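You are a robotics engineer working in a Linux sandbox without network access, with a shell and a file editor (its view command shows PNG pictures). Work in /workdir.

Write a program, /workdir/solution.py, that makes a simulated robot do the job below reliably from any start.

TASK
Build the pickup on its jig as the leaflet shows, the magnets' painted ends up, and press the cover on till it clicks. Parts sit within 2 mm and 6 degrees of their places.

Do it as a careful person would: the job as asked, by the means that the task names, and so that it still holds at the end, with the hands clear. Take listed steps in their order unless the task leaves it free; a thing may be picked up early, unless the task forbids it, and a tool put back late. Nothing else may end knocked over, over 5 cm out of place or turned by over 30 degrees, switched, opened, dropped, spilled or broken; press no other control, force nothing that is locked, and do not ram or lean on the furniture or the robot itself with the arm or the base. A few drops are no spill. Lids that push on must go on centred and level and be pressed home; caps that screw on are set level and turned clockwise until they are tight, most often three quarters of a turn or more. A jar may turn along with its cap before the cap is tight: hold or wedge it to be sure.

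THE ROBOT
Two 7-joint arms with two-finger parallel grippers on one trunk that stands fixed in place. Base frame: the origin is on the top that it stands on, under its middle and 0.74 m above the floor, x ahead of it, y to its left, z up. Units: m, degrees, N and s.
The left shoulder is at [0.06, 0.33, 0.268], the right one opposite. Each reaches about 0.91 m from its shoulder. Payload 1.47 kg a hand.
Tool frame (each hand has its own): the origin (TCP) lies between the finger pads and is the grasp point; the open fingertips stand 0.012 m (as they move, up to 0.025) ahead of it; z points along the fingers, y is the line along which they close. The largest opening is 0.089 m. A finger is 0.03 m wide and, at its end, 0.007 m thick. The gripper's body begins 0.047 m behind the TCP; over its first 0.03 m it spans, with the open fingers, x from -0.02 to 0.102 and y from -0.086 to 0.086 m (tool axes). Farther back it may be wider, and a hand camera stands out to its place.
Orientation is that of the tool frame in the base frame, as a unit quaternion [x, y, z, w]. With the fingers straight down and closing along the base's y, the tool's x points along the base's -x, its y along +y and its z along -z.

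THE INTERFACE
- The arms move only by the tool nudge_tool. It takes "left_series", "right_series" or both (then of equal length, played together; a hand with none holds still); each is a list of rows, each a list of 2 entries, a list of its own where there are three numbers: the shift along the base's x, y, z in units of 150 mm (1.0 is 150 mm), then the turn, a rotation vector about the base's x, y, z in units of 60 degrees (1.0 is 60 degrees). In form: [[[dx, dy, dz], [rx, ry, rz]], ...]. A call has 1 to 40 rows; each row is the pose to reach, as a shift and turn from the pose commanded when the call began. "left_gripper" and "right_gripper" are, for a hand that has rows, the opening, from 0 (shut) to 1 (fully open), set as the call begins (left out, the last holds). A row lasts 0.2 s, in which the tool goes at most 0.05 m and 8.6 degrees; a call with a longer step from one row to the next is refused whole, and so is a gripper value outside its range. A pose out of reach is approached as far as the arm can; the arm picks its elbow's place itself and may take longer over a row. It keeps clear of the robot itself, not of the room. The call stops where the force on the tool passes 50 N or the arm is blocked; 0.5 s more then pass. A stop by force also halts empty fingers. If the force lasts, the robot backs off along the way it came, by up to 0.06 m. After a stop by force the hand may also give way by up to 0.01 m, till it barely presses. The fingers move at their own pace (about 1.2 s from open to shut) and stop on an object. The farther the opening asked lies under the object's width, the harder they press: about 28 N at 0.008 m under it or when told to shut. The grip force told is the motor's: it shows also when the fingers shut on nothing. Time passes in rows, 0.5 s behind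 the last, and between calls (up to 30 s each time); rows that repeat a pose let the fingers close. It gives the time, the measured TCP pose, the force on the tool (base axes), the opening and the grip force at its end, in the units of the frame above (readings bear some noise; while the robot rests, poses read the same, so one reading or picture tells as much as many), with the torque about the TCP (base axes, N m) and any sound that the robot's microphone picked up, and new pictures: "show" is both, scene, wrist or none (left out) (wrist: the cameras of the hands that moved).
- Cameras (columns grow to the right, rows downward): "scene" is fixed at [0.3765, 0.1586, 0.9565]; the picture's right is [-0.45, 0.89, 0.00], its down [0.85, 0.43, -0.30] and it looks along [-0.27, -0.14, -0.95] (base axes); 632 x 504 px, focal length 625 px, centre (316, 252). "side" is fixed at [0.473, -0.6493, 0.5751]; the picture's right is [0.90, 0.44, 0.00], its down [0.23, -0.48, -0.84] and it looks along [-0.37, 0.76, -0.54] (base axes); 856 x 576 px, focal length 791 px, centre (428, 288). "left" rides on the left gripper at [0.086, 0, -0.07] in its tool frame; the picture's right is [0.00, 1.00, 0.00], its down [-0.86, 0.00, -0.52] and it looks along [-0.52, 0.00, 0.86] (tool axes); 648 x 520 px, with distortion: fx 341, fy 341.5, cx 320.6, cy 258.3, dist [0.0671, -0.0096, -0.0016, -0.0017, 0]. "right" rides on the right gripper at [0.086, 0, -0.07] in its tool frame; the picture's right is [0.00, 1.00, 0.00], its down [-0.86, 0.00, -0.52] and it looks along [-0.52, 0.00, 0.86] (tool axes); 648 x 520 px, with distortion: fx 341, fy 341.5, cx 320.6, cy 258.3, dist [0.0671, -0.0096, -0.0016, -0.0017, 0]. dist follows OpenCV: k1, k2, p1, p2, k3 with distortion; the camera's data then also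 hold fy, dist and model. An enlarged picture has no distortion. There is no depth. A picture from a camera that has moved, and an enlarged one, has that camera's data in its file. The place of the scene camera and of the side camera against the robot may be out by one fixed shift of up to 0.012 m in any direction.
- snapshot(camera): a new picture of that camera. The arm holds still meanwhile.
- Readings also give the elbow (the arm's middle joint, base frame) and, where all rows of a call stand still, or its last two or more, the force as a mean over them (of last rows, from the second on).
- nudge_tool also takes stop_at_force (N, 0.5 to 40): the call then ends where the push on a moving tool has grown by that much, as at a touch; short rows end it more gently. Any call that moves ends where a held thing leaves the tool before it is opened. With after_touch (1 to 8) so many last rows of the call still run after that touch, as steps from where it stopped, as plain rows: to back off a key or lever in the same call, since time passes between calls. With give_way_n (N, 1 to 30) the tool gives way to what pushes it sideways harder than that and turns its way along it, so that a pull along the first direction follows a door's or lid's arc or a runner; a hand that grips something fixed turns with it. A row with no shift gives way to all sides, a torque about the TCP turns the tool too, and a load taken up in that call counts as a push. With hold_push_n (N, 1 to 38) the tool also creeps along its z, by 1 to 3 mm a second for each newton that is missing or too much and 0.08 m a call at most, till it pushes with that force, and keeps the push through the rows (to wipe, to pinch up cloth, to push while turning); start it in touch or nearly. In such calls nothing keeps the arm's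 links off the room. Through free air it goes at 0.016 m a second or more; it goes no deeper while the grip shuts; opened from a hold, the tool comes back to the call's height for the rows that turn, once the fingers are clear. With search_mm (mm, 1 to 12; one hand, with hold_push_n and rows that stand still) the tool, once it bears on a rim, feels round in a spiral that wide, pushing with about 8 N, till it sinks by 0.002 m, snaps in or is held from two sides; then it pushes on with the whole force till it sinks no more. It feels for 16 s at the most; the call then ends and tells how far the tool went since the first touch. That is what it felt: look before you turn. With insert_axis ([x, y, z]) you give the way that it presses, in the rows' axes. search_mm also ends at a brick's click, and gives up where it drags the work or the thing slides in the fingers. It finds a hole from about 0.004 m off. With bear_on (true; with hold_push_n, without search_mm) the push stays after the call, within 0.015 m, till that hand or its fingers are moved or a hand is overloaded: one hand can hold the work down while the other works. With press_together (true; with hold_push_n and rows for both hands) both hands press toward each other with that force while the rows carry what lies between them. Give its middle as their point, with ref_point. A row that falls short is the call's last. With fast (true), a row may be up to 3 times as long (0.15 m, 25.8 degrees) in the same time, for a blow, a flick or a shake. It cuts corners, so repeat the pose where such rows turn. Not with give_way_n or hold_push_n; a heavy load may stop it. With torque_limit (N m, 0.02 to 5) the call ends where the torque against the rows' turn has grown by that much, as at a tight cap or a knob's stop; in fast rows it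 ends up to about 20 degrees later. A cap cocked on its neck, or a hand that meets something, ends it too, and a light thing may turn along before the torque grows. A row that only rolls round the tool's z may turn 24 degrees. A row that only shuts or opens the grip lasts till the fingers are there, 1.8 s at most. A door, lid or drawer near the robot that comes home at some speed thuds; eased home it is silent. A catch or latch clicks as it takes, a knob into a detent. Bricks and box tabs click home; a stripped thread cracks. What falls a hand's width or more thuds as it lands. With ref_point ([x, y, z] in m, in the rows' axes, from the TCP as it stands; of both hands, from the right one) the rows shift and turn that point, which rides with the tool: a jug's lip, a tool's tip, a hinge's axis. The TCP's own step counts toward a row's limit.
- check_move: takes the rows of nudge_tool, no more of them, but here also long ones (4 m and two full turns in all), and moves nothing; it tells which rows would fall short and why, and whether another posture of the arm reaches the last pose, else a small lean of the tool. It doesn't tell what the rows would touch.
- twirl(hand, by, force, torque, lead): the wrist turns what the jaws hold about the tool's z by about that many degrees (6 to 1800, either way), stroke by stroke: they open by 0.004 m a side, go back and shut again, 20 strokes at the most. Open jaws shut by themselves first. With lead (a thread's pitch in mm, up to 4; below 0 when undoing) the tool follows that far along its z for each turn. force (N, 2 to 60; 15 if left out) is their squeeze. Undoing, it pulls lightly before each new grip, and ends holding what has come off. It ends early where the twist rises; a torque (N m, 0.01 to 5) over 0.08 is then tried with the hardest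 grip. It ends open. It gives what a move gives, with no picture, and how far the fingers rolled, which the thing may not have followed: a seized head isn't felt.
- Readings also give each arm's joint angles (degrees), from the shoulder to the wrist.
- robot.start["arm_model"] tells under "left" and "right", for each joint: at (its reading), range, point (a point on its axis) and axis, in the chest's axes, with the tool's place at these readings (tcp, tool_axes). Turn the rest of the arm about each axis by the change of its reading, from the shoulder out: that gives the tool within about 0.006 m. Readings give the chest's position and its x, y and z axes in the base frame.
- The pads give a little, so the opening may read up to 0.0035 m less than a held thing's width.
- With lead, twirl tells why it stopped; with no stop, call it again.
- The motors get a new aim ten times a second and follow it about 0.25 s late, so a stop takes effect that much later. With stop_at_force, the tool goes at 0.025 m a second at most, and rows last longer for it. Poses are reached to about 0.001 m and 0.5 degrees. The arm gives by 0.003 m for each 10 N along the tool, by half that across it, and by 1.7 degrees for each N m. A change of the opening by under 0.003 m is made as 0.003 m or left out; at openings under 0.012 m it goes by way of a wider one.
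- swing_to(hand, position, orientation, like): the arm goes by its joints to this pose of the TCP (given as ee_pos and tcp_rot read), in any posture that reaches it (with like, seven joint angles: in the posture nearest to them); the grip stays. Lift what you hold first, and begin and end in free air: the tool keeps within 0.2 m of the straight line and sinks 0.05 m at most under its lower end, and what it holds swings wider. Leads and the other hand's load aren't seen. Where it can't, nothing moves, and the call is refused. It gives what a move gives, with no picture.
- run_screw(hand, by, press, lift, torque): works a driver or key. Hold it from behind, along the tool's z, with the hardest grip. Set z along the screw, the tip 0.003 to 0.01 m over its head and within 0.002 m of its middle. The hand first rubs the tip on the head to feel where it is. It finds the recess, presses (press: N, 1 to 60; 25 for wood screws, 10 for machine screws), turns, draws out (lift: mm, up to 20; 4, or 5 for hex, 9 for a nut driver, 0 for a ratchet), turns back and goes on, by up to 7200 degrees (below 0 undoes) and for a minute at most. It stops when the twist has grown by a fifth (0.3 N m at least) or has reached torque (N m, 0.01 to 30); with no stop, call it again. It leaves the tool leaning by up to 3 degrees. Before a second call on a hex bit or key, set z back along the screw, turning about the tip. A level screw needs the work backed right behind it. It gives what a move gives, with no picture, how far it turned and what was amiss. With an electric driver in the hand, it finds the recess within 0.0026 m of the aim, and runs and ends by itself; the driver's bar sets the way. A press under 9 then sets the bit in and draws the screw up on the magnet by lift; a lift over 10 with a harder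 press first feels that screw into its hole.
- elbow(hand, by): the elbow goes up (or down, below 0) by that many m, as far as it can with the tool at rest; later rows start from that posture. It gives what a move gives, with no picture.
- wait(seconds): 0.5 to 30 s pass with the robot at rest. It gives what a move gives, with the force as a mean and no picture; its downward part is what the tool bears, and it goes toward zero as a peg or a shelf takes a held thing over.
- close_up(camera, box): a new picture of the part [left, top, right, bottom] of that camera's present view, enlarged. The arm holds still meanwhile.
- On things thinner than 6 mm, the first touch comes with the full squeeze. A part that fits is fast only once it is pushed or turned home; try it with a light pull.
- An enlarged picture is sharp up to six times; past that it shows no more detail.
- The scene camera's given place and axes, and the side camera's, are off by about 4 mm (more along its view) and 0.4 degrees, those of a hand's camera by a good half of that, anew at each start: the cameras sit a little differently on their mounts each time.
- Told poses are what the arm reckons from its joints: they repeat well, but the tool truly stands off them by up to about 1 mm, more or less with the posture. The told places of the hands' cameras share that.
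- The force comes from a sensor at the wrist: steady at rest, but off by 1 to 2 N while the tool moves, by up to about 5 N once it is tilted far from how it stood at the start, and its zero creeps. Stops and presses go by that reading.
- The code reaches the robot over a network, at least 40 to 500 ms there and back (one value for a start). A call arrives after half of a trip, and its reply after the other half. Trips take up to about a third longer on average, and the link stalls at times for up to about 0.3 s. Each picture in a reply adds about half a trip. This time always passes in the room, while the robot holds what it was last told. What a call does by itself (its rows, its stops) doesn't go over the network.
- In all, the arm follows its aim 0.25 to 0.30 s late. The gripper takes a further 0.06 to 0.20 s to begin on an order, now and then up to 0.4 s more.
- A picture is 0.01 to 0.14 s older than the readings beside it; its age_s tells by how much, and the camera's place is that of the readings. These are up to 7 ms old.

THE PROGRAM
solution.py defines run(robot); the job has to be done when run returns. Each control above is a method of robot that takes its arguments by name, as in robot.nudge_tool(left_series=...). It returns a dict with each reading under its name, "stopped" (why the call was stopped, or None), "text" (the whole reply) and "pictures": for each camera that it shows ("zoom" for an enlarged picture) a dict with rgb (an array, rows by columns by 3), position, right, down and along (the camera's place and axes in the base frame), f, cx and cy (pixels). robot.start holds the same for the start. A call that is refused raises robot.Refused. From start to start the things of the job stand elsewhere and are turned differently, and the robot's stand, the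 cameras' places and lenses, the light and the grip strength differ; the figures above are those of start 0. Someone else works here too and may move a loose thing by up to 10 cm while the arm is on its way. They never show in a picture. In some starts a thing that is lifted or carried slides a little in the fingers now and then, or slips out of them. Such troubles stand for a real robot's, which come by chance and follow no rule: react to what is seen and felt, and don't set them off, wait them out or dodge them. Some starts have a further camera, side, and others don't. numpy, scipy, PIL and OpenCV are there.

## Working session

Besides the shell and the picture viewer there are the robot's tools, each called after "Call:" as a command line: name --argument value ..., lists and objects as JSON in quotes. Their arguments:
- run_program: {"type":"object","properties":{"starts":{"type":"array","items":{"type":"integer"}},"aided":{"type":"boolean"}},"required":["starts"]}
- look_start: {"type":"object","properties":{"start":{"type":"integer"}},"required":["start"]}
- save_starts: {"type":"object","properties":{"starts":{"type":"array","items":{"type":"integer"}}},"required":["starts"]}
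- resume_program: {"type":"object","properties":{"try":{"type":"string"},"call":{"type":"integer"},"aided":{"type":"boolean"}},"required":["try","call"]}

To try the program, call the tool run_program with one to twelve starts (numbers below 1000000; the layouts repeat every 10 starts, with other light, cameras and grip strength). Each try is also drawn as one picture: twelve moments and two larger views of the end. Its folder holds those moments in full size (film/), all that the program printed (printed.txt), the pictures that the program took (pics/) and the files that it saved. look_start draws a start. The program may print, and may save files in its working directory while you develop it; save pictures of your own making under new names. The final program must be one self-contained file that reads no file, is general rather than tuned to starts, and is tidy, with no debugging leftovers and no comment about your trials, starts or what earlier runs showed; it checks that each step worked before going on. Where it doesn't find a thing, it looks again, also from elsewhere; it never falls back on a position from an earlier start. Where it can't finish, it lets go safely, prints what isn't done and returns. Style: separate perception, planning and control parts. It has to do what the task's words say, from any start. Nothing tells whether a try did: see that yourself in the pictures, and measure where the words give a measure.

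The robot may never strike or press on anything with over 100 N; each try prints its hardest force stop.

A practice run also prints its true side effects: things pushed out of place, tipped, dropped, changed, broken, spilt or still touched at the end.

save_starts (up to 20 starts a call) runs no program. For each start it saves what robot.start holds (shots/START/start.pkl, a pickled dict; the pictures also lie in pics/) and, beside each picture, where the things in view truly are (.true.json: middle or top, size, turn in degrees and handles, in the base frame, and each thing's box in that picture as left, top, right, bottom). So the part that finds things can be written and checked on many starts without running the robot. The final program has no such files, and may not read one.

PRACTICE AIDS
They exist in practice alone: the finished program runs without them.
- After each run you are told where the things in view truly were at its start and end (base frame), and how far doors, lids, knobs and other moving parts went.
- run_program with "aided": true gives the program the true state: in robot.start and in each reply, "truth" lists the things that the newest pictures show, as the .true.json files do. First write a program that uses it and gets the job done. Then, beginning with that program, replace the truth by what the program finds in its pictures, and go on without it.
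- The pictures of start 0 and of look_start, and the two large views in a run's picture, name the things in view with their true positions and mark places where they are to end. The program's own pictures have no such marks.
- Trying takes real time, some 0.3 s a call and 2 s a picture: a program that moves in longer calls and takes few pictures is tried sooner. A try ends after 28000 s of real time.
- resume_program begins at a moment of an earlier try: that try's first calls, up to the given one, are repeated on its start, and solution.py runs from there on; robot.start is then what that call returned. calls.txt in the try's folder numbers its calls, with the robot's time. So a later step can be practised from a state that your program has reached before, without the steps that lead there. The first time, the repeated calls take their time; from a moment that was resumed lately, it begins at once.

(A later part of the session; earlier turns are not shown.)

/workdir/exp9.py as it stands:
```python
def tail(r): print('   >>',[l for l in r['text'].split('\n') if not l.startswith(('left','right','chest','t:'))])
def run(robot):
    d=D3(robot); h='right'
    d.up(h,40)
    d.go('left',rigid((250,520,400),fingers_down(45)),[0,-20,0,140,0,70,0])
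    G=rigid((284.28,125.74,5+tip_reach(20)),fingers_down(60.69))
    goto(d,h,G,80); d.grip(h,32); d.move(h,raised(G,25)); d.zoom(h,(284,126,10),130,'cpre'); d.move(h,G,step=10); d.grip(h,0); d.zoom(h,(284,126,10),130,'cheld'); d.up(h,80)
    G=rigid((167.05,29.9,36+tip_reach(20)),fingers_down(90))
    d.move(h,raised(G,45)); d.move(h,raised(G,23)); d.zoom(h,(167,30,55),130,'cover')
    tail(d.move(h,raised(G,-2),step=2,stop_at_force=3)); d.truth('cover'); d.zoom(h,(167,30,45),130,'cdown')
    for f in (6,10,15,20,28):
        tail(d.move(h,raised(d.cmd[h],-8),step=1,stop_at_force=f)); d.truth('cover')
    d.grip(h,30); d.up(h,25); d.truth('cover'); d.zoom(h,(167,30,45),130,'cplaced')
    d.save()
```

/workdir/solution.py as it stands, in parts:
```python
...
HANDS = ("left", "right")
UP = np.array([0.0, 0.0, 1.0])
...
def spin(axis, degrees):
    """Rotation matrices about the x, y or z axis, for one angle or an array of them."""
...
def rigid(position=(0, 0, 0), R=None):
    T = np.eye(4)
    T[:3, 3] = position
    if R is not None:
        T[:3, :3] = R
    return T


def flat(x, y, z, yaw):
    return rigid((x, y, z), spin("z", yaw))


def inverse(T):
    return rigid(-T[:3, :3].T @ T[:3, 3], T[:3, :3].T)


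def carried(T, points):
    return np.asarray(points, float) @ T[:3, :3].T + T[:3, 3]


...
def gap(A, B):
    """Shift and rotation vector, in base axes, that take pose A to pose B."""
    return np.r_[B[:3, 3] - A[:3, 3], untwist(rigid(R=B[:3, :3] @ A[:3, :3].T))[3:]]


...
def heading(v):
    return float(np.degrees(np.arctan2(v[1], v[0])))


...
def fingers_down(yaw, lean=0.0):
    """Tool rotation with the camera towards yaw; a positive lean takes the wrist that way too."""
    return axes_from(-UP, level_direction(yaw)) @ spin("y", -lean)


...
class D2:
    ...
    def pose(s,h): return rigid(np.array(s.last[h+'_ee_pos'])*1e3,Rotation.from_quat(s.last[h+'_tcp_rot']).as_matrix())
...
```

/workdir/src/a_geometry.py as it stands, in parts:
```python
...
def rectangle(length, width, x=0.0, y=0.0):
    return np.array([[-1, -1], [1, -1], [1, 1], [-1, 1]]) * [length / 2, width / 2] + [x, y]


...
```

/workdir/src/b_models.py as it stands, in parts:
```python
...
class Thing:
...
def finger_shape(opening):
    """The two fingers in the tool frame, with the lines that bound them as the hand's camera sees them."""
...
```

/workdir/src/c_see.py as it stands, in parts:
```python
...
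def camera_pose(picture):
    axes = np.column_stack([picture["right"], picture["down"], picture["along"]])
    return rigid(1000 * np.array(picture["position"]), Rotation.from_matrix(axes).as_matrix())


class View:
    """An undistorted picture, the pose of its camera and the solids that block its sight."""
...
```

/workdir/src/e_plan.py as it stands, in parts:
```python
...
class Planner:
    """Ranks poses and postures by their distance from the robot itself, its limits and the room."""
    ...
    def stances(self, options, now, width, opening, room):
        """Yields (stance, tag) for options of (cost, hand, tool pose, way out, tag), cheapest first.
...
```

```bash
cd /workdir && cat > src/f_control.py <<'E'


# ======================================================================================
# Control: the arms and their cameras
# ======================================================================================

class Hands:
    """The two arms, driven by poses. Keeps the latest readings and the poses last commanded."""

    FULL_OPENING = 88.9

    def __init__(self, robot):
        self.robot, self.readings = robot, dict(robot.start)
        self.aims = {hand: self.tool(hand) for hand in HANDS}

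    def call(self, control, **arguments):
        reply = getattr(self.robot, control)(**arguments)
        self.readings.update(reply)
        return reply

    def tool(self, hand):
        R = Rotation.from_quat(self.readings[hand + "_tcp_rot"]).as_matrix()
        return rigid(1000 * np.array(self.readings[hand + "_ee_pos"]), R)

    def posture(self, hand):
        return np.array(self.readings[hand + "_joint angles"], float)

    def opening(self, hand):
        return 1000 * self.readings[hand + "_grip_width"]

    def force(self, hand):
        return np.array(self.readings[hand + "_force"], float)

    def series(self, hand, pose, step):
        """The rows of a straight move."""
        way = gap(self.aims[hand], pose)
        count = int(np.ceil(max(np.linalg.norm(way[:3]) / step, np.linalg.norm(way[3:]) / 6, 1)))
        shares = np.linspace(0, 1, min(count, 40) + 1)[1:]
        return [[list(share * way[:3] / 150), list(share * way[3:] / 60)] for share in shares]

    def reaches(self, hand, pose):
        reply = self.robot.check_move(**{hand + "_series": self.series(hand, pose, 25)})
        return "fall short" not in reply["text"]

    def move(self, hand, pose, opening=None, step=25.0, **feel):
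        """Moves straight to a pose; feel holds nudge_tool's arguments for touching and pushing."""
        arguments = {hand + "_series": self.series(hand, pose, step)}
        if opening is not None:
            arguments[hand + "_gripper"] = min(opening / self.FULL_OPENING, 1.0)
        reply = self.call("nudge_tool", **arguments, **feel)
        strayed = np.linalg.norm(gap(pose, self.tool(hand))[:3]) > 2 and np.linalg.norm(self.force(hand)) < 3
        self.aims[hand] = self.tool(hand) if reply["stopped"] or strayed or "hold_push_n" in feel else pose
        return reply

    def set_opening(self, hand, opening):
        return self.move(hand, self.aims[hand], opening)

    def swing(self, hand, pose, posture):
        """Goes by the joints to a pose; tells whether the robot found a way."""
        try:
            reply = self.call("swing_to", hand=hand, position=list(pose[:3, 3] / 1000), like=list(map(float, posture)),
                              orientation=list(Rotation.from_matrix(pose[:3, :3]).as_quat()))
        except self.robot.Refused:
            return False
        self.aims[hand] = self.tool(hand) if reply["stopped"] else pose
        return not reply["stopped"]


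class Eyes:
    """The cameras on the hands."""

    def __init__(self, hands):
        self.hands = hands
        self.lenses = hands.robot.start["pictures"]
        self.mounts = {hand: inverse(hands.tool(hand)) @ camera_pose(self.lenses[hand]) for hand in HANDS}
        self.trued = set()

    def box(self, hand, points):
        """The part of a hand camera's picture that frames some points."""
        lens = self.lenses[hand]
        size = np.array(lens["rgb"].shape[1::-1])
        p = carried(inverse(self.hands.tool(hand) @ self.mounts[hand]), points)
        pixels = np.clip([lens["cx"], lens["cy"]] + lens["f"] * p[:, :2] / np.maximum(p[:, 2:], 1), 0, size)
        half = size / 2 * max((np.ptp(pixels, axis=0) / size).max(), 1 / 6)
        middle = np.clip((pixels.min(0) + pixels.max(0)) / 2, half, size - half)
        return [int(round(v)) for v in np.r_[middle - half, middle + half]]

    def view(self, hand, points):
        """An enlarged view of some points."""
        picture = self.hands.call("close_up", camera=hand, box=self.box(hand, points))["pictures"]["zoom"]
        tool = self.hands.tool(hand)
        fingers = Thing(finger_shape(self.hands.opening(hand)), tool)
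        return View(picture, tool @ self.mounts[hand], fingers.solids + TRUNK)
E
cat > dev_tail.py <<'E'


import pickle as _pickle, time as _time, traceback as _tb
np.set_printoptions(precision=2, suppress=True, linewidth=200)
class _Rec:
    def __init__(s, robot):
        s.r, s.start, s.Refused, s.log, s.t0 = robot, robot.start, robot.Refused, [], _time.time()
    def __getattr__(s, name):
        def f(**kw):
            try: r = getattr(s.r, name)(**kw)
            except s.r.Refused as e:
                s.log.append((name, kw, 'Refused: ' + str(e))); print('   REFUSED', name, str(e)[:100]); raise
            s.log.append((name, kw, r)); return r
        return f
_run = run
def run(robot):
    rec = _Rec(robot)
    try: _run(rec)
    except Exception: print(_tb.format_exc())
    print('real', round(_time.time() - rec.t0), 'cpu', round(_time.process_time()), 'calls', len(rec.log))
    _pickle.dump((robot.start, rec.log), open('rec.pkl', 'wb'))
E
cat > exp10.py <<'E'

def viewpoints(centre, distance, yaws, mount):
    options = []
    for yaw, lean in itertools.product(yaws, (-16, -34, 2, -48)):
        R = fingers_down(yaw, lean)
        eye = np.array(centre, float) - distance * R @ spin("y", -16) @ UP
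        options += [(1.5 * abs(lean + 16), hand, rigid(eye - R @ mount[:3, 3], R), UP, None) for hand in HANDS]
    return options

def run(robot):
    H = Hands(robot); E = Eyes(H); P = Planner(robot.start)
    def park(h):
        print('park', h, H.swing(h, P.arms[h].tool(PARKED), PARKED), H.readings['t'], H.posture(h))
    def station(h, c, d=480):
        opts = [o for o in viewpoints(c, d, (0, 180), E.mounts[h]) if o[1] == h]
        for s, _ in itertools.islice(P.stances(opts, {k: H.posture(k) for k in HANDS}, 40, 40, []), 5):
            ok = H.swing(h, s.tool, s.posture)
            print('station', h, c, ok, round(s.cost), s.posture.round(), 'yaw', round(heading(s.tool[:3, 0])), H.readings['t'])
            if ok: return True
    def cal(h):
        H.set_opening(h, 40)
        E.view(h, carried(H.tool(h), np.array([[18, -42, 28], [18, 42, 28], [-16, -42, -12], [-16, 42, -12]])))
    def tiles(h, c):
        for dy in (-165, 165):
            E.view(h, np.c_[rectangle(370, 380, c[0], c[1] + dy), np.zeros(4)])
    truth = robot.start['truth']; truth = truth['things'] if isinstance(truth, dict) else truth
    park('left')
    station('right', (180, -170, 0)); cal('right'); tiles('right', (180, -170))
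    station('right', (180, 120, 0)); tiles('right', (180, 120))
    park('right')
    j = [t for t in robot.snapshot(camera='scene')['truth'] if 'jig' in t['name']][0]
    J = flat(j['centre'][0] * 1e3, j['centre'][1] * 1e3, 0, j['yaw'])
    c = carried(J, (0, 220, 0))
    station('left', c); cal('left')
    E.view('left', np.c_[rectangle(260, 600, c[0], c[1]), np.zeros(4)])
E
cat src/*.py exp10.py dev_tail.py > solution.py && python3 -c "import solution" && python3 - <<'E'
import pickle
import glob
for f in glob.glob('/workdir/runs/014_start14/*'): print(f)
E
grep -n "truth" exp9.py | head
```

```text
/workdir/runs/014_start14/film
/workdir/runs/014_start14/calls.txt
/workdir/runs/014_start14/solution.py
/workdir/runs/014_start14/printed.txt
/workdir/runs/014_start14/pics
/workdir/runs/014_start14/film.png
10:    tail(d.move(h,raised(G,-2),step=2,stop_at_force=3)); d.truth('cover'); d.zoom(h,(167,30,45),130,'cdown')
12:        tail(d.move(h,raised(d.cmd[h],-8),step=1,stop_at_force=f)); d.truth('cover')
13:    d.grip(h,30); d.up(h,25); d.truth('cover'); d.zoom(h,(167,30,45),130,'cplaced')
```

```bash
cd /workdir && python3 - <<'E'
s=open('exp10.py').read()
s=s.replace("""    j = [t for t in robot.snapshot(camera='scene')['truth'] if 'jig' in t['name']][0]
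""","""    truth = robot.snapshot(camera='scene')['truth']; truth = truth['things'] if isinstance(truth, dict) else truth
    j = [t for t in truth if 'jig' in t['name']][0]
""")
open('exp10.py','w').write(s)
E
cat src/*.py exp10.py dev_tail.py > solution.py
```

```text
(no output)
```

Call:
run_program --starts '[0,1]' --aided true

```text
start 0: the program ran to its end; ended at 18 s after 11 calls; force stops 0; side effects: none; picture: runs/015_start0/film.png
truly, at the start (base frame, m): copper base plate middle [0.188, -0.175, 0.018], turned 92.0 degrees; wound bobbin middle [0.113, -0.235, 0.017], turned 162.0 degrees; blue-tipped pole magnet middle [0.219, -0.036, 0.01], turned 3.0 degrees; red-tipped pole magnet middle [0.166, 0.228, 0.011], turned -4.0 degrees; red-tipped pole magnet middle [0.165, 0.171, 0.011], turned 44.0 degrees; blue-tipped pole magnet middle [0.075, 0.136, 0.01], turned -132.0 degrees; blue-tipped pole magnet middle [0.123, 0.216, 0.02], turned -90.0 degrees; pickup cover middle [0.023, -0.14, 0.013], turned -77.0 degrees; pickup parts board middle [0.125, -0.178, 0.009], turned 92.0 degrees; pickup jig middle [0.133, -0.03, 0.019], turned 90.0 degrees; magnet rack middle [0.123, 0.18, 0.009], turned 90.0 degrees
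truly, at the end (base frame, m): copper base plate middle [0.188, -0.175, 0.018], turned 92.0 degrees; wound bobbin middle [0.113, -0.235, 0.017], turned 162.0 degrees; blue-tipped pole magnet middle [0.219, -0.036, 0.01], turned 3.0 degrees; blue-tipped pole magnet middle [0.093, 0.198, 0.01], turned -110.0 degrees; red-tipped pole magnet middle [0.166, 0.228, 0.011], turned -4.0 degrees; red-tipped pole magnet middle [0.165, 0.171, 0.011], turned 44.0 degrees; blue-tipped pole magnet middle [0.075, 0.136, 0.01], turned -132.0 degrees; blue-tipped pole magnet middle [0.123, 0.216, 0.02], turned -90.0 degrees; pickup cover middle [0.023, -0.14, 0.013], turned -77.0 degrees
park left True 6.2 [148.4  33.2 119.1  74.8   3.6  60.2  -1.9]
station right (180, -170, 0) True 3 [  63.  -36.  -20.  119.    0.  106. -132.] yaw 180 7.9
station right (180, 120, 0) True 3 [  75.   10.  -17.   79.   17.  100. -120.] yaw 180 12.3
park right True 17.7 [148.2  33.  119.1  74.8   3.6  60.3  -2. ]
Traceback (most recent call last):
  File "solution.py", line 920, in run
    try: _run(rec)
         ~~~~^^^^^
  File "solution.py", line 898, in run
    j = [t for t in truth if 'jig' in t['name']][0]
        ~~~~~~~~~~~~~~~~~~~~~~~~~~~~~~~~~~~~~~~~^^^
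IndexError: list index out of range

real 23 cpu 1 calls 11

start 1: the program ran to its end; ended at 18 s after 11 calls; force stops 0; side effects: none; picture: runs/015_start1/film.png
truly, at the start (base frame, m): copper base plate middle [0.116, 0.02, 0.018], turned -88.0 degrees; wound bobbin middle [0.18, 0.022, 0.017], turned -88.0 degrees; blue-tipped pole magnet middle [0.103, -0.237, 0.01], turned -164.0 degrees; blue-tipped pole magnet middle [0.208, -0.401, 0.01], turned 106.0 degrees; red-tipped pole magnet middle [0.177, -0.344, 0.021], turned 90.0 degrees; red-tipped pole magnet middle [0.144, -0.406, 0.011], turned 37.0 degrees; blue-tipped pole magnet middle [0.215, -0.369, 0.01], turned -91.0 degrees; blue-tipped pole magnet middle [0.134, -0.431, 0.01], turned -4.0 degrees; pickup cover middle [0.24, 0.025, 0.016], turned -88.0 degrees; pickup leaflet middle [0.477, -0.176, 0.133], turned -76.0 degrees; red plug middle [0.219, -0.8, 0.006], turned 90.0 degrees; red patch lead middle [0.24, -0.717, 0.003]; red plug middle [0.259, -0.8, 0.006], turned 86.0 degrees; blue plug middle [0.301, -0.8, 0.006], turned 125.0 degrees; blue patch lead middle [0.321, -0.716, 0.003]; blue plug middle [0.341, -0.8, 0.006], turned 87.0 degrees
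truly, at the end (base frame, m): copper base plate middle [0.116, 0.02, 0.018], turned -88.0 degrees; wound bobbin middle [0.18, 0.022, 0.017], turned -88.0 degrees; blue-tipped pole magnet middle [0.103, -0.237, 0.01], turned -164.0 degrees; blue-tipped pole magnet middle [0.208, -0.401, 0.01], turned 106.0 degrees; red-tipped pole magnet middle [0.177, -0.344, 0.021], turned 90.0 degrees; red-tipped pole magnet middle [0.144, -0.406, 0.011], turned 37.0 degrees; blue-tipped pole magnet middle [0.215, -0.369, 0.01], turned -91.0 degrees; blue-tipped pole magnet middle [0.134, -0.431, 0.01], turned -4.0 degrees; pickup cover middle [0.24, 0.025, 0.016], turned -88.0 degrees
park left True 6.1 [148.   32.8 119.1  74.8   3.8  60.2  -1.8]
station right (180, -170, 0) True 5 [ 60. -64.  13. 135.  -3. 101.  66.] yaw 0 9.8
station right (180, 120, 0) True 4 [ 62.  -5.  28.  97. -14.  87.  90.] yaw 0 13.9
park right True 18.3 [148.3  33.1 119.2  74.9   3.4  60.3  -1.9]
Traceback (most recent call last):
  File "solution.py", line 920, in run
    try: _run(rec)
         ~~~~^^^^^
  File "solution.py", line 898, in run
    j = [t for t in truth if 'jig' in t['name']][0]
        ~~~~~~~~~~~~~~~~~~~~~~~~~~~~~~~~~~~~~~~~^^^
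IndexError: list index out of range

real 24 cpu 1 calls 11
```

```bash
cd /workdir && python3 - <<'E'
s=open('exp10.py').read()
s=s.replace("""    truth = robot.snapshot(camera='scene')['truth']; truth = truth['things'] if isinstance(truth, dict) else truth
""","""    truth = [t for n, k, r in robot.log if isinstance(r, dict) and 'truth' in r for t in (r['truth']['things'] if isinstance(r['truth'], dict) else r['truth'])]
""")
open('exp10.py','w').write(s)
import pickle
S,L=pickle.load(open('runs/015_start0/rec.pkl','rb'))
for n,k,r in L: print(n,k.get('box'),[t['name'][:12] for t in r.get('truth',[])])
print([t for t in L[5][2]['truth']][:3])
E
cat src/*.py exp10.py dev_tail.py > solution.py
```

```text
swing_to None ['copper base ', 'wound bobbin', 'blue-tipped ', 'red-tipped p', 'red-tipped p', 'blue-tipped ', 'blue-tipped ', 'pickup cover', 'pickup parts', 'pickup jig']
swing_to None ['copper base ', 'wound bobbin', 'blue-tipped ', 'red-tipped p', 'red-tipped p', 'blue-tipped ', 'blue-tipped ', 'pickup cover', 'pickup parts', 'pickup jig']
nudge_tool None ['copper base ', 'wound bobbin', 'blue-tipped ', 'red-tipped p', 'red-tipped p', 'blue-tipped ', 'blue-tipped ', 'pickup cover', 'pickup parts', 'pickup jig']
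close_up [183, 249, 463, 474] ['copper base ', 'wound bobbin', 'blue-tipped ', 'red-tipped p', 'red-tipped p', 'blue-tipped ', 'blue-tipped ', 'pickup cover', 'pickup parts', 'pickup jig']
close_up [7, 8, 363, 294] ['copper base ', 'wound bobbin', 'blue-tipped ', 'red-tipped p', 'red-tipped p', 'blue-tipped ', 'blue-tipped ', 'pickup cover', 'pickup parts', 'pickup jig']
close_up [279, 8, 635, 294] ['copper base ', 'wound bobbin', 'blue-tipped ', 'blue-tipped ', 'red-tipped p', 'red-tipped p', 'blue-tipped ', 'blue-tipped ', 'pickup cover', 'pickup parts', 'pickup jig']
swing_to None ['copper base ', 'wound bobbin', 'blue-tipped ', 'blue-tipped ', 'red-tipped p', 'red-tipped p', 'blue-tipped ', 'blue-tipped ', 'pickup cover', 'magnet rack', 'pickup jig']
close_up [10, 10, 365, 295] ['copper base ', 'wound bobbin', 'blue-tipped ', 'red-tipped p', 'red-tipped p', 'blue-tipped ', 'blue-tipped ', 'pickup cover', 'magnet rack', 'pickup jig']
close_up [280, 9, 636, 295] ['copper base ', 'wound bobbin', 'blue-tipped ', 'blue-tipped ', 'red-tipped p', 'red-tipped p', 'blue-tipped ', 'blue-tipped ', 'pickup cover', 'magnet rack', 'pickup jig']
swing_to None ['copper base ', 'wound bobbin', 'blue-tipped ', 'blue-tipped ', 'red-tipped p', 'red-tipped p', 'blue-tipped ', 'blue-tipped ', 'pickup cover']
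snapshot None ['copper base ', 'wound bobbin', 'blue-tipped ', 'blue-tipped ', 'red-tipped p', 'red-tipped p', 'blue-tipped ', 'blue-tipped ', 'pickup cover']
[{'name': 'copper base plate', 'centre': [0.188, -0.175, 0.018], 'size': [0.088, 0.03, 0.002], 'yaw': 92.0, 'tilt': 0, 'foot_top_z': [0.017, 0.019]}, {'name': 'wound bobbin', 'centre': [0.113, -0.235, 0.017], 'size': [0.088, 0.03, 0.015], 'yaw': 162.0, 'tilt': 0, 'foot_top_z': [0.009, 0.024]}, {'name': 'blue-tipped pole magnet', 'centre': [0.219, -0.036, 0.01], 'size': [0.006, 0.006, 0.019], 'yaw': 3.0, 'tilt': 0, 'foot_top_z': [0.0, 0.019]}]
```

Call:
run_program --starts '[0,1,2,3,4,5,6,7,8,9]' --aided true

```text
start 0: the program ran to its end; ended at 30 s after 17 calls; force stops 2, the hardest at 51 N; side effects: none; picture: runs/016_start0/film.png
truly, at the start (base frame, m): copper base plate middle [0.188, -0.175, 0.018], turned 92.0 degrees; wound bobbin middle [0.113, -0.235, 0.017], turned 162.0 degrees; blue-tipped pole magnet middle [0.219, -0.036, 0.01], turned 3.0 degrees; red-tipped pole magnet middle [0.166, 0.228, 0.011], turned -4.0 degrees; red-tipped pole magnet middle [0.165, 0.171, 0.011], turned 44.0 degrees; blue-tipped pole magnet middle [0.075, 0.136, 0.01], turned -132.0 degrees; blue-tipped pole magnet middle [0.123, 0.216, 0.02], turned -90.0 degrees; pickup cover middle [0.023, -0.14, 0.013], turned -77.0 degrees; pickup parts board middle [0.125, -0.178, 0.009], turned 92.0 degrees; pickup jig middle [0.133, -0.03, 0.019], turned 90.0 degrees; magnet rack middle [0.123, 0.18, 0.009], turned 90.0 degrees
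truly, at the end (base frame, m): copper base plate middle [0.188, -0.175, 0.018], turned 92.0 degrees; wound bobbin middle [0.113, -0.235, 0.017], turned 162.0 degrees; blue-tipped pole magnet middle [0.219, -0.036, 0.01], turned 3.0 degrees; blue-tipped pole magnet middle [0.093, 0.198, 0.01], turned -110.0 degrees; red-tipped pole magnet middle [0.166, 0.228, 0.011], turned -4.0 degrees; red-tipped pole magnet middle [0.165, 0.171, 0.011], turned 44.0 degrees; blue-tipped pole magnet middle [0.075, 0.136, 0.01], turned -132.0 degrees; blue-tipped pole magnet middle [0.123, 0.216, 0.02], turned -90.0 degrees; pickup cover middle [0.023, -0.14, 0.013], turned -77.0 degrees; pickup jig middle [0.133, -0.03, 0.019], turned 90.0 degrees; pickup parts board middle [0.125, -0.178, 0.009], turned 92.0 degrees; pickup leaflet middle [-0.196, 0.026, 0.133], turned 97.0 degrees; magnet rack middle [0.123, 0.18, 0.009], turned 90.0 degrees
park left True 6.2 [147.9  33.3 119.6  75.4   3.5  59.7  -2.1]
station right (180, -170, 0) True 3 [  63.  -36.  -20.  119.    0.  106. -132.] yaw 180 7.9
station right (180, 120, 0) True 3 [  75.   10.  -17.   79.   17.  100. -120.] yaw 180 12.3
park right True 17.7 [148.4  33.1 119.2  74.8   3.4  60.3  -1.9]
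station left [-87. -30.   0.] False 34 [144.  27.  -0.  63. -22. 117. 138.] yaw 0 19.8
station left [-87. -30.   0.] False 36 [141. -38. -57. 119.   3.  84. -90.] yaw 180 21.2
station left [-87. -30.   0.] False 36 [  84.  -16.  -17.  117.   27.   92. -114.] yaw 180 24.0
station left [-87. -30.   0.] True 37 [-33.  44. 121. 119.  -3.  84. -84.] yaw 180 27.6
real 37 cpu 1 calls 17

start 1: the program ran to its end; ended at 26 s after 14 calls; force stops 0; side effects: none; picture: runs/016_start1/film.png
truly, at the start (base frame, m): copper base plate middle [0.116, 0.02, 0.018], turned -88.0 degrees; wound bobbin middle [0.18, 0.022, 0.017], turned -88.0 degrees; blue-tipped pole magnet middle [0.103, -0.237, 0.01], turned -164.0 degrees; blue-tipped pole magnet middle [0.208, -0.401, 0.01], turned 106.0 degrees; red-tipped pole magnet middle [0.177, -0.344, 0.021], turned 90.0 degrees; red-tipped pole magnet middle [0.144, -0.406, 0.011], turned 37.0 degrees; blue-tipped pole magnet middle [0.215, -0.369, 0.01], turned -91.0 degrees; blue-tipped pole magnet middle [0.134, -0.431, 0.01], turned -4.0 degrees; pickup cover middle [0.24, 0.025, 0.016], turned -88.0 degrees; pickup leaflet middle [0.477, -0.176, 0.133], turned -76.0 degrees; red plug middle [0.219, -0.8, 0.006], turned 90.0 degrees; red patch lead middle [0.24, -0.717, 0.003]; red plug middle [0.259, -0.8, 0.006], turned 86.0 degrees; blue plug middle [0.301, -0.8, 0.006], turned 125.0 degrees; blue patch lead middle [0.321, -0.716, 0.003]; blue plug middle [0.341, -0.8, 0.006], turned 87.0 degrees
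truly, at the end (base frame, m): copper base plate middle [0.116, 0.02, 0.018], turned -88.0 degrees; wound bobbin middle [0.18, 0.022, 0.017], turned -88.0 degrees; blue-tipped pole magnet middle [0.103, -0.237, 0.01], turned -164.0 degrees; blue-tipped pole magnet middle [0.208, -0.401, 0.01], turned 106.0 degrees; red-tipped pole magnet middle [0.177, -0.344, 0.021], turned 90.0 degrees; red-tipped pole magnet middle [0.144, -0.406, 0.011], turned 37.0 degrees; blue-tipped pole magnet middle [0.215, -0.369, 0.01], turned -91.0 degrees; blue-tipped pole magnet middle [0.134, -0.431, 0.01], turned -4.0 degrees; pickup cover middle [0.24, 0.025, 0.016], turned -88.0 degrees; pickup leaflet middle [0.477, -0.176, 0.133], turned -76.0 degrees; pickup jig middle [0.167, -0.17, 0.019], turned -90.0 degrees
park left True 6.1 [148.1  33.1 119.2  75.    3.9  60.1  -2.4]
station right (180, -170, 0) True 5 [ 60. -64.  13. 135.  -3. 101.  66.] yaw 0 9.8
station right (180, 120, 0) True 4 [ 62.  -5.  28.  97. -14.  87.  90.] yaw 0 13.9
park right True 18.4 [148.2  33.1 119.2  74.9   3.4  60.3  -1.8]
station left [ 387. -170.    0.] True 6 [ 85.  14. -21.  77. -10.  83.  66.] yaw 0 24.0
real 35 cpu 1 calls 14

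start 2: the program ran to its end; ended at 28 s after 14 calls; force stops 0; side effects: none; picture: runs/016_start2/film.png
truly, at the start (base frame, m): copper base plate middle [0.124, 0.197, 0.018], turned -90.0 degrees; wound bobbin middle [0.213, 0.226, 0.017], turned 74.0 degrees; blue-tipped pole magnet middle [0.109, -0.151, 0.01], turned 13.0 degrees; blue-tipped pole magnet middle [0.212, -0.156, 0.01], turned -39.0 degrees; red-tipped pole magnet middle [0.136, -0.121, 0.011], turned -144.0 degrees; red-tipped pole magnet middle [0.206, -0.209, 0.011], turned -61.0 degrees; blue-tipped pole magnet middle [0.177, -0.168, 0.02], turned 90.0 degrees; blue-tipped pole magnet middle [0.14, -0.169, 0.01], turned 1.0 degrees; pickup cover middle [0.299, 0.155, 0.013], turned -163.0 degrees; pickup leaflet middle [0.501, -0.013, 0.133], turned -95.0 degrees; magnet rack middle [0.177, -0.18, 0.009], turned -90.0 degrees; pickup parts board middle [0.187, 0.197, 0.009], turned -90.0 degrees; yellow patch lead middle [0.403, -0.516, 0.003]; blue patch lead middle [0.321, -0.516, 0.003]; pickup jig middle [0.167, 0.03, 0.019], turned -90.0 degrees; red patch lead middle [0.239, -0.517, 0.003]
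truly, at the end (base frame, m): copper base plate middle [0.124, 0.197, 0.018], turned -90.0 degrees; wound bobbin middle [0.213, 0.226, 0.017], turned 74.0 degrees; blue-tipped pole magnet middle [0.109, -0.151, 0.01], turned 13.0 degrees; blue-tipped pole magnet middle [0.212, -0.156, 0.01], turned -39.0 degrees; red-tipped pole magnet middle [0.136, -0.121, 0.011], turned -144.0 degrees; red-tipped pole magnet middle [0.206, -0.209, 0.011], turned -61.0 degrees; blue-tipped pole magnet middle [0.177, -0.168, 0.02], turned 90.0 degrees; blue-tipped pole magnet middle [0.14, -0.169, 0.01], turned 1.0 degrees; pickup cover middle [0.299, 0.155, 0.013], turned -163.0 degrees; pickup leaflet middle [0.501, -0.013, 0.133], turned -95.0 degrees; pickup jig middle [0.167, 0.03, 0.019], turned -90.0 degrees; pickup parts board middle [0.187, 0.197, 0.009], turned -90.0 degrees
park left True 6.2 [148.5  33.  119.   74.6   3.5  60.4  -1.9]
station right (180, -170, 0) True 3 [  64.  -36.  -20.  119.    0.  106. -132.] yaw 180 7.7
station right (180, 120, 0) True 3 [  75.   10.  -17.   79.   17.  100. -120.] yaw 180 12.3
park right True 17.8 [148.2  33.  119.2  74.9   3.7  60.2  -2.1]
station left [387.  30.   0.] True 7 [ 43. -23.  10. 116.  -9.  77.  54.] yaw 0 25.7
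real 36 cpu 1 calls 14

start 3: the program ran to its end; ended at 33 s after 14 calls; force stops 0; side effects: none; picture: runs/016_start3/film.png
truly, at the start (base frame, m): copper base plate middle [0.114, 0.12, 0.018], turned -90.0 degrees; wound bobbin middle [0.171, 0.171, 0.017], turned 96.0 degrees; blue-tipped pole magnet middle [0.118, -0.195, 0.01], turned 172.0 degrees; blue-tipped pole magnet middle [0.227, -0.328, 0.01], turned 171.0 degrees; red-tipped pole magnet middle [0.209, -0.232, 0.011], turned -23.0 degrees; red-tipped pole magnet middle [0.177, -0.34, 0.021], turned 90.0 degrees; blue-tipped pole magnet middle [0.177, -0.268, 0.02], turned 90.0 degrees; blue-tipped pole magnet middle [0.177, -0.316, 0.02], turned 90.0 degrees; pickup cover middle [0.286, 0.097, 0.011], turned 84.0 degrees; pickup leaflet middle [0.502, -0.035, 0.133], turned -84.0 degrees; red plug middle [0.219, -0.7, 0.006], turned 90.0 degrees; red plug middle [0.259, -0.7, 0.006], turned 86.0 degrees; blue plug middle [0.301, -0.7, 0.006], turned 125.0 degrees; red patch lead middle [0.239, -0.617, 0.003]; blue plug middle [0.341, -0.7, 0.006], turned 87.0 degrees; blue patch lead middle [0.321, -0.616, 0.003]
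truly, at the end (base frame, m): copper base plate middle [0.114, 0.12, 0.018], turned -90.0 degrees; wound bobbin middle [0.171, 0.171, 0.017], turned 96.0 degrees; blue-tipped pole magnet middle [0.118, -0.195, 0.01], turned 172.0 degrees; blue-tipped pole magnet middle [0.227, -0.328, 0.01], turned 171.0 degrees; red-tipped pole magnet middle [0.209, -0.232, 0.011], turned -23.0 degrees; red-tipped pole magnet middle [0.177, -0.34, 0.021], turned 90.0 degrees; blue-tipped pole magnet middle [0.177, -0.268, 0.02], turned 90.0 degrees; blue-tipped pole magnet middle [0.177, -0.316, 0.02], turned 90.0 degrees; pickup cover middle [0.286, 0.097, 0.011], turned 84.0 degrees; pickup leaflet middle [0.502, -0.035, 0.133], turned -84.0 degrees; pickup jig middle [0.167, -0.07, 0.019], turned -90.0 degrees
park left True 6.3 [148.4  32.9 119.   74.4   3.4  60.6  -1.7]
station right (180, -170, 0) True 5 [ 60. -64.  13. 135.  -3. 101.  66.] yaw 0 10.1
station right (180, 120, 0) True 4 [ 63.  -5.  26.  97. -14.  87.  90.] yaw 0 16.6
park right True 23.8 [148.9  33.6 119.3  74.6   2.5  60.4  -1.2]
station left [387. -70.   0.] True 6 [ 70.  -6.  -6. 100. -15.  79.  66.] yaw 0 29.4
real 41 cpu 1 calls 14

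start 4: the program ran to its end; ended at 27 s after 14 calls; force stops 0; side effects: none; picture: runs/016_start4/film.png
truly, at the start (base frame, m): copper base plate middle [0.108, 0.179, 0.018], turned -92.0 degrees; wound bobbin middle [0.172, 0.177, 0.017], turned -92.0 degrees; blue-tipped pole magnet middle [0.082, 0.063, 0.01], turned 96.0 degrees; blue-tipped pole magnet middle [0.177, -0.192, 0.02], turned 90.0 degrees; red-tipped pole magnet middle [0.223, -0.13, 0.011], turned 86.0 degrees; red-tipped pole magnet middle [0.142, -0.16, 0.011], turned -116.0 degrees; blue-tipped pole magnet middle [0.212, -0.185, 0.01], turned 80.0 degrees; blue-tipped pole magnet middle [0.22, -0.225, 0.01], turned -120.0 degrees; pickup cover middle [0.284, 0.126, 0.007], turned -119.0 degrees; pickup leaflet middle [0.483, 0.055, 0.133], turned -94.0 degrees; magnet rack middle [0.177, -0.18, 0.009], turned -90.0 degrees; pickup parts board middle [0.171, 0.177, 0.009], turned -92.0 degrees; pickup jig middle [0.167, 0.03, 0.019], turned -90.0 degrees; blue patch lead middle [0.321, -0.516, 0.003]
truly, at the end (base frame, m): copper base plate middle [0.108, 0.179, 0.018], turned -92.0 degrees; wound bobbin middle [0.172, 0.177, 0.017], turned -92.0 degrees; blue-tipped pole magnet middle [0.082, 0.063, 0.01], turned 96.0 degrees; blue-tipped pole magnet middle [0.177, -0.192, 0.02], turned 90.0 degrees; red-tipped pole magnet middle [0.223, -0.13, 0.011], turned 86.0 degrees; red-tipped pole magnet middle [0.142, -0.16, 0.011], turned -116.0 degrees; blue-tipped pole magnet middle [0.212, -0.185, 0.01], turned 80.0 degrees; blue-tipped pole magnet middle [0.22, -0.225, 0.01], turned -120.0 degrees; pickup cover middle [0.284, 0.126, 0.007], turned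 -119.0 degrees; pickup leaflet middle [0.483, 0.055, 0.133], turned -94.0 degrees; pickup jig middle [0.167, 0.03, 0.019], turned -90.0 degrees; pickup parts board middle [0.171, 0.177, 0.009], turned -92.0 degrees
park left True 6.8 [148.1  33.  119.1  74.9   3.8  60.1  -1.8]
station right (180, -170, 0) True 3 [  64.  -36.  -20.  119.    0.  106. -132.] yaw 180 8.4
station right (180, 120, 0) True 3 [  75.   10.  -17.   79.   17.  100. -120.] yaw 180 12.2
park right True 17.4 [148.2  33.2 119.4  75.    3.4  60.2  -2. ]
station left [387.  30.   0.] True 7 [ 43. -23.  10. 116.  -9.  77.  54.] yaw 0 25.1
real 32 cpu 1 calls 14

start 5: the program ran to its end; ended at 33 s after 14 calls; force stops 0; side effects: none; picture: runs/016_start5/film.png
truly, at the start (base frame, m): copper base plate middle [0.116, 0.054, 0.018], turned -93.0 degrees; wound bobbin middle [0.18, 0.05, 0.017], turned -93.0 degrees; blue-tipped pole magnet middle [0.28, -0.29, 0.01], turned -118.0 degrees; blue-tipped pole magnet middle [0.153, -0.347, 0.01], turned 29.0 degrees; red-tipped pole magnet middle [0.214, -0.308, 0.011], turned 69.0 degrees; red-tipped pole magnet middle [0.215, -0.366, 0.011], turned -122.0 degrees; blue-tipped pole magnet middle [0.184, -0.318, 0.02], turned 89.0 degrees; blue-tipped pole magnet middle [0.139, -0.381, 0.01], turned 173.0 degrees; pickup cover middle [0.241, 0.047, 0.016], turned -93.0 degrees; pickup leaflet middle [0.462, -0.066, 0.133], turned -83.0 degrees; red plug middle [0.219, -0.75, 0.006], turned 90.0 degrees; red plug middle [0.259, -0.75, 0.006], turned 86.0 degrees; red patch lead middle [0.239, -0.667, 0.003]; blue plug middle [0.301, -0.75, 0.006], turned 125.0 degrees; blue patch lead middle [0.321, -0.666, 0.003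]; blue plug middle [0.341, -0.75, 0.006], turned 87.0 degrees
truly, at the end (base frame, m): copper base plate middle [0.116, 0.054, 0.018], turned -93.0 degrees; wound bobbin middle [0.18, 0.05, 0.017], turned -93.0 degrees; blue-tipped pole magnet middle [0.28, -0.29, 0.01], turned -118.0 degrees; blue-tipped pole magnet middle [0.153, -0.347, 0.01], turned 29.0 degrees; red-tipped pole magnet middle [0.214, -0.308, 0.011], turned 69.0 degrees; red-tipped pole magnet middle [0.215, -0.366, 0.011], turned -122.0 degrees; blue-tipped pole magnet middle [0.184, -0.318, 0.02], turned 89.0 degrees; blue-tipped pole magnet middle [0.139, -0.381, 0.01], turned 173.0 degrees; pickup cover middle [0.241, 0.047, 0.016], turned -93.0 degrees; pickup leaflet middle [0.462, -0.066, 0.133], turned -83.0 degrees; pickup jig middle [0.167, -0.12, 0.019], turned -90.0 degrees; pickup parts board middle [0.179, 0.05, 0.009], turned -93.0 degrees
park left True 7.7 [148.1  33.1 119.3  74.9   3.6  60.2  -1.9]
station right (180, -170, 0) True 5 [ 60. -64.  13. 135.  -3. 101.  66.] yaw 0 11.3
station right (180, 120, 0) True 4 [ 62.  -5.  27.  97. -14.  87.  90.] yaw 0 17.4
park right True 24.4 [148.8  34.  119.8  75.2   1.9  59.8  -1.1]
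station left [ 387. -120.    0.] True 7 [ 97.   4. -32.  90. -12.  80.  66.] yaw 0 29.3
real 41 cpu 1 calls 14

start 6: the program ran to its end; ended at 30 s after 14 calls; force stops 0; side effects: none; picture: runs/016_start6/film.png
truly, at the start (base frame, m): copper base plate middle [0.115, 0.2, 0.018], turned -100.0 degrees; wound bobbin middle [0.178, 0.189, 0.017], turned -100.0 degrees; blue-tipped pole magnet middle [0.236, -0.279, 0.01], turned -100.0 degrees; blue-tipped pole magnet middle [0.136, -0.214, 0.01], turned 140.0 degrees; red-tipped pole magnet middle [0.227, -0.163, 0.011], turned 157.0 degrees; red-tipped pole magnet middle [0.141, -0.169, 0.003], turned -90.0 degrees; blue-tipped pole magnet middle [0.219, -0.194, 0.01], turned 11.0 degrees; blue-tipped pole magnet middle [0.177, -0.216, 0.02], turned 90.0 degrees; pickup cover middle [0.28, 0.139, 0.014], turned 164.0 degrees; pickup leaflet middle [0.504, 0.052, 0.133], turned -77.0 degrees; pickup jig middle [0.167, 0.03, 0.019], turned -90.0 degrees; pickup parts board middle [0.177, 0.189, 0.009], turned -100.0 degrees; magnet rack middle [0.177, -0.18, 0.009], turned -90.0 degrees; yellow patch lead middle [0.403, -0.516, 0.003]; blue patch lead middle [0.321, -0.516, 0.003]
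truly, at the end (base frame, m): copper base plate middle [0.115, 0.2, 0.018], turned -100.0 degrees; wound bobbin middle [0.178, 0.189, 0.017], turned -100.0 degrees; blue-tipped pole magnet middle [0.236, -0.279, 0.01], turned -100.0 degrees; blue-tipped pole magnet middle [0.136, -0.214, 0.01], turned 140.0 degrees; red-tipped pole magnet middle [0.227, -0.163, 0.011], turned 157.0 degrees; red-tipped pole magnet middle [0.141, -0.169, 0.003], turned -90.0 degrees; blue-tipped pole magnet middle [0.219, -0.194, 0.01], turned 11.0 degrees; blue-tipped pole magnet middle [0.177, -0.216, 0.02], turned 90.0 degrees; pickup cover middle [0.28, 0.139, 0.014], turned 164.0 degrees; pickup leaflet middle [0.504, 0.052, 0.133], turned -77.0 degrees; pickup jig middle [0.167, 0.03, 0.019], turned -90.0 degrees; pickup parts board middle [0.177, 0.189, 0.009], turned -100.0 degrees
park left True 5.7 [147.8  33.1 119.5  75.2   3.5  59.9  -1.8]
station right (180, -170, 0) True 2 [  63.  -36.  -20.  119.    0.  106. -132.] yaw 180 7.3
station right (180, 120, 0) True 3 [  75.   10.  -17.   78.   17.  100. -120.] yaw 180 13.1
park right True 19.4 [148.4  33.1 119.   74.7   3.9  60.4  -2. ]
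station left [387.  30.   0.] True 7 [ 43. -23.  11. 116.  -9.  77.  54.] yaw 0 26.5
real 36 cpu 1 calls 14

start 7: the program ran to its end; ended at 27 s after 14 calls; force stops 0; side effects: none; picture: runs/016_start7/film.png
truly, at the start (base frame, m): copper base plate middle [0.107, 0.146, 0.018], turned -79.0 degrees; wound bobbin middle [0.172, 0.192, 0.017], turned 72.0 degrees; blue-tipped pole magnet middle [0.288, -0.131, 0.01], turned 28.0 degrees; blue-tipped pole magnet middle [0.218, -0.263, 0.003], turned -175.0 degrees; red-tipped pole magnet middle [0.199, -0.218, 0.021], turned 69.0 degrees; red-tipped pole magnet middle [0.207, -0.194, 0.021], turned 82.0 degrees; blue-tipped pole magnet middle [0.205, -0.286, 0.01], turned -102.0 degrees; blue-tipped pole magnet middle [0.173, -0.285, 0.02], turned 69.0 degrees; pickup cover middle [0.282, 0.179, 0.013], turned -120.0 degrees; pickup leaflet middle [0.499, -0.031, 0.133], turned -76.0 degrees; magnet rack middle [0.186, -0.252, 0.009], turned -111.0 degrees; pickup jig middle [0.167, -0.02, 0.019], turned -90.0 degrees; pickup parts board middle [0.169, 0.158, 0.009], turned -79.0 degrees; yellow patch lead middle [0.403, -0.566, 0.003]; blue patch lead middle [0.321, -0.566, 0.003]
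truly, at the end (base frame, m): copper base plate middle [0.107, 0.146, 0.018], turned -79.0 degrees; wound bobbin middle [0.172, 0.192, 0.017], turned 72.0 degrees; blue-tipped pole magnet middle [0.288, -0.131, 0.01], turned 28.0 degrees; blue-tipped pole magnet middle [0.218, -0.263, 0.003], turned -175.0 degrees; red-tipped pole magnet middle [0.199, -0.218, 0.021], turned 69.0 degrees; red-tipped pole magnet middle [0.207, -0.194, 0.021], turned 82.0 degrees; blue-tipped pole magnet middle [0.205, -0.286, 0.01], turned -102.0 degrees; blue-tipped pole magnet middle [0.173, -0.285, 0.02], turned 69.0 degrees; pickup cover middle [0.282, 0.179, 0.013], turned -120.0 degrees; pickup leaflet middle [0.499, -0.031, 0.133], turned -76.0 degrees; pickup jig middle [0.167, -0.02, 0.019], turned -90.0 degrees
park left True 6.1 [148.2  33.  119.2  74.7   3.5  60.3  -1.9]
station right (180, -170, 0) True 3 [  64.  -36.  -20.  119.    0.  106. -132.] yaw 180 7.7
station right (180, 120, 0) True 3 [  75.   10.  -17.   79.   17.  100. -120.] yaw 180 12.2
park right True 17.7 [148.5  33.  119.1  74.5   3.3  60.6  -1.5]
station left [387. -20.   0.] True 7 [ 49. -15.   9. 109. -12.  77.  60.] yaw 0 24.3
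real 35 cpu 1 calls 14

start 8: the program ran to its end; ended at 31 s after 14 calls; force stops 0; side effects: none; picture: runs/016_start8/film.png
truly, at the start (base frame, m): copper base plate middle [0.106, 0.025, 0.018], turned -94.0 degrees; wound bobbin middle [0.17, 0.021, 0.017], turned -94.0 degrees; blue-tipped pole magnet middle [0.25, -0.333, 0.01], turned -125.0 degrees; blue-tipped pole magnet middle [0.177, -0.344, 0.02], turned -145.0 degrees; red-tipped pole magnet middle [0.209, -0.412, 0.011], turned 27.0 degrees; red-tipped pole magnet middle [0.222, -0.379, 0.011], turned 29.0 degrees; blue-tipped pole magnet middle [0.225, -0.327, 0.01], turned -35.0 degrees; blue-tipped pole magnet middle [0.137, -0.409, 0.01], turned -15.0 degrees; pickup cover middle [0.303, -0.074, 0.007], turned -62.0 degrees; pickup leaflet middle [0.496, -0.121, 0.133], turned -79.0 degrees; pickup parts board middle [0.169, 0.021, 0.009], turned -94.0 degrees; red plug middle [0.219, -0.8, 0.006], turned 90.0 degrees; red patch lead middle [0.239, -0.717, 0.003]; pickup jig middle [0.167, -0.17, 0.019], turned -90.0 degrees; red plug middle [0.259, -0.8, 0.006], turned 86.0 degrees; blue plug middle [0.301, -0.8, 0.006], turned 125.0 degrees
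truly, at the end (base frame, m): copper base plate middle [0.106, 0.025, 0.018], turned -94.0 degrees; wound bobbin middle [0.17, 0.021, 0.017], turned -94.0 degrees; blue-tipped pole magnet middle [0.25, -0.333, 0.01], turned -125.0 degrees; blue-tipped pole magnet middle [0.177, -0.344, 0.02], turned -145.0 degrees; red-tipped pole magnet middle [0.209, -0.412, 0.011], turned 27.0 degrees; red-tipped pole magnet middle [0.222, -0.379, 0.011], turned 29.0 degrees; blue-tipped pole magnet middle [0.225, -0.327, 0.01], turned -35.0 degrees; blue-tipped pole magnet middle [0.137, -0.409, 0.01], turned -15.0 degrees; pickup cover middle [0.303, -0.074, 0.007], turned -62.0 degrees; pickup leaflet middle [0.496, -0.121, 0.133], turned -79.0 degrees; pickup jig middle [0.167, -0.17, 0.019], turned -90.0 degrees
park left True 8.4 [148.   33.1 119.3  75.1   3.7  59.9  -2.1]
station right (180, -170, 0) True 5 [ 60. -63.  13. 135.  -3. 101.  66.] yaw 0 12.3
station right (180, 120, 0) True 4 [ 63.  -5.  27.  97. -14.  87.  90.] yaw 0 17.6
park right True 22.6 [148.3  33.3 119.3  74.9   3.5  60.1  -2. ]
station left [ 387. -170.    0.] True 6 [ 85.  14. -20.  77. -10.  83.  66.] yaw 0 28.3
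real 40 cpu 1 calls 14

start 9: the program ran to its end; ended at 26 s after 14 calls; force stops 0; side effects: none; picture: runs/016_start9/film.png
truly, at the start (base frame, m): copper base plate middle [0.117, 0.088, 0.018], turned -88.0 degrees; wound bobbin middle [0.181, 0.09, 0.017], turned -88.0 degrees; blue-tipped pole magnet middle [0.099, -0.22, 0.01], turned 129.0 degrees; blue-tipped pole magnet middle [0.208, -0.333, 0.01], turned -140.0 degrees; red-tipped pole magnet middle [0.135, -0.225, 0.011], turned 116.0 degrees; red-tipped pole magnet middle [0.225, -0.312, 0.011], turned -142.0 degrees; blue-tipped pole magnet middle [0.145, -0.268, 0.01], turned 119.0 degrees; blue-tipped pole magnet middle [0.141, -0.247, 0.01], turned 18.0 degrees; pickup cover middle [0.31, 0.057, 0.012], turned 31.0 degrees; pickup leaflet middle [0.505, -0.114, 0.133], turned -80.0 degrees; yellow patch lead middle [0.403, -0.616, 0.003]; blue patch lead middle [0.321, -0.616, 0.003]; red patch lead middle [0.239, -0.617, 0.003]; yellow plug middle [0.383, -0.7, 0.006], turned 96.0 degrees; blue plug middle [0.341, -0.7, 0.006], turned 87.0 degrees; yellow plug middle [0.423, -0.7, 0.006], turned 65.0 degrees
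truly, at the end (base frame, m): copper base plate middle [0.117, 0.088, 0.018], turned -88.0 degrees; wound bobbin middle [0.181, 0.09, 0.017], turned -88.0 degrees; blue-tipped pole magnet middle [0.099, -0.22, 0.01], turned 129.0 degrees; blue-tipped pole magnet middle [0.208, -0.333, 0.01], turned -140.0 degrees; red-tipped pole magnet middle [0.135, -0.225, 0.011], turned 116.0 degrees; red-tipped pole magnet middle [0.225, -0.312, 0.011], turned -142.0 degrees; blue-tipped pole magnet middle [0.145, -0.268, 0.01], turned 119.0 degrees; blue-tipped pole magnet middle [0.141, -0.247, 0.01], turned 18.0 degrees; pickup cover middle [0.31, 0.057, 0.012], turned 31.0 degrees; pickup leaflet middle [0.505, -0.114, 0.133], turned -80.0 degrees; pickup jig middle [0.167, -0.07, 0.019], turned -90.0 degrees; pickup parts board middle [0.18, 0.09, 0.009], turned -88.0 degrees
park left True 6.5 [147.7  33.  119.5  75.2   3.7  59.9  -2. ]
station right (180, -170, 0) True 5 [ 52. -65.  16. 135.   1. 101.  60.] yaw 0 9.6
station right (180, 120, 0) True 4 [ 62.  -5.  27.  97. -14.  87.  90.] yaw 0 13.8
park right True 18.6 [148.5  33.2 119.1  74.7   3.4  60.4  -2.1]
station left [387. -70.   0.] True 6 [ 71.  -6.  -7. 100. -15.  79.  66.] yaw 0 24.4
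real 34 cpu 1 calls 14
```

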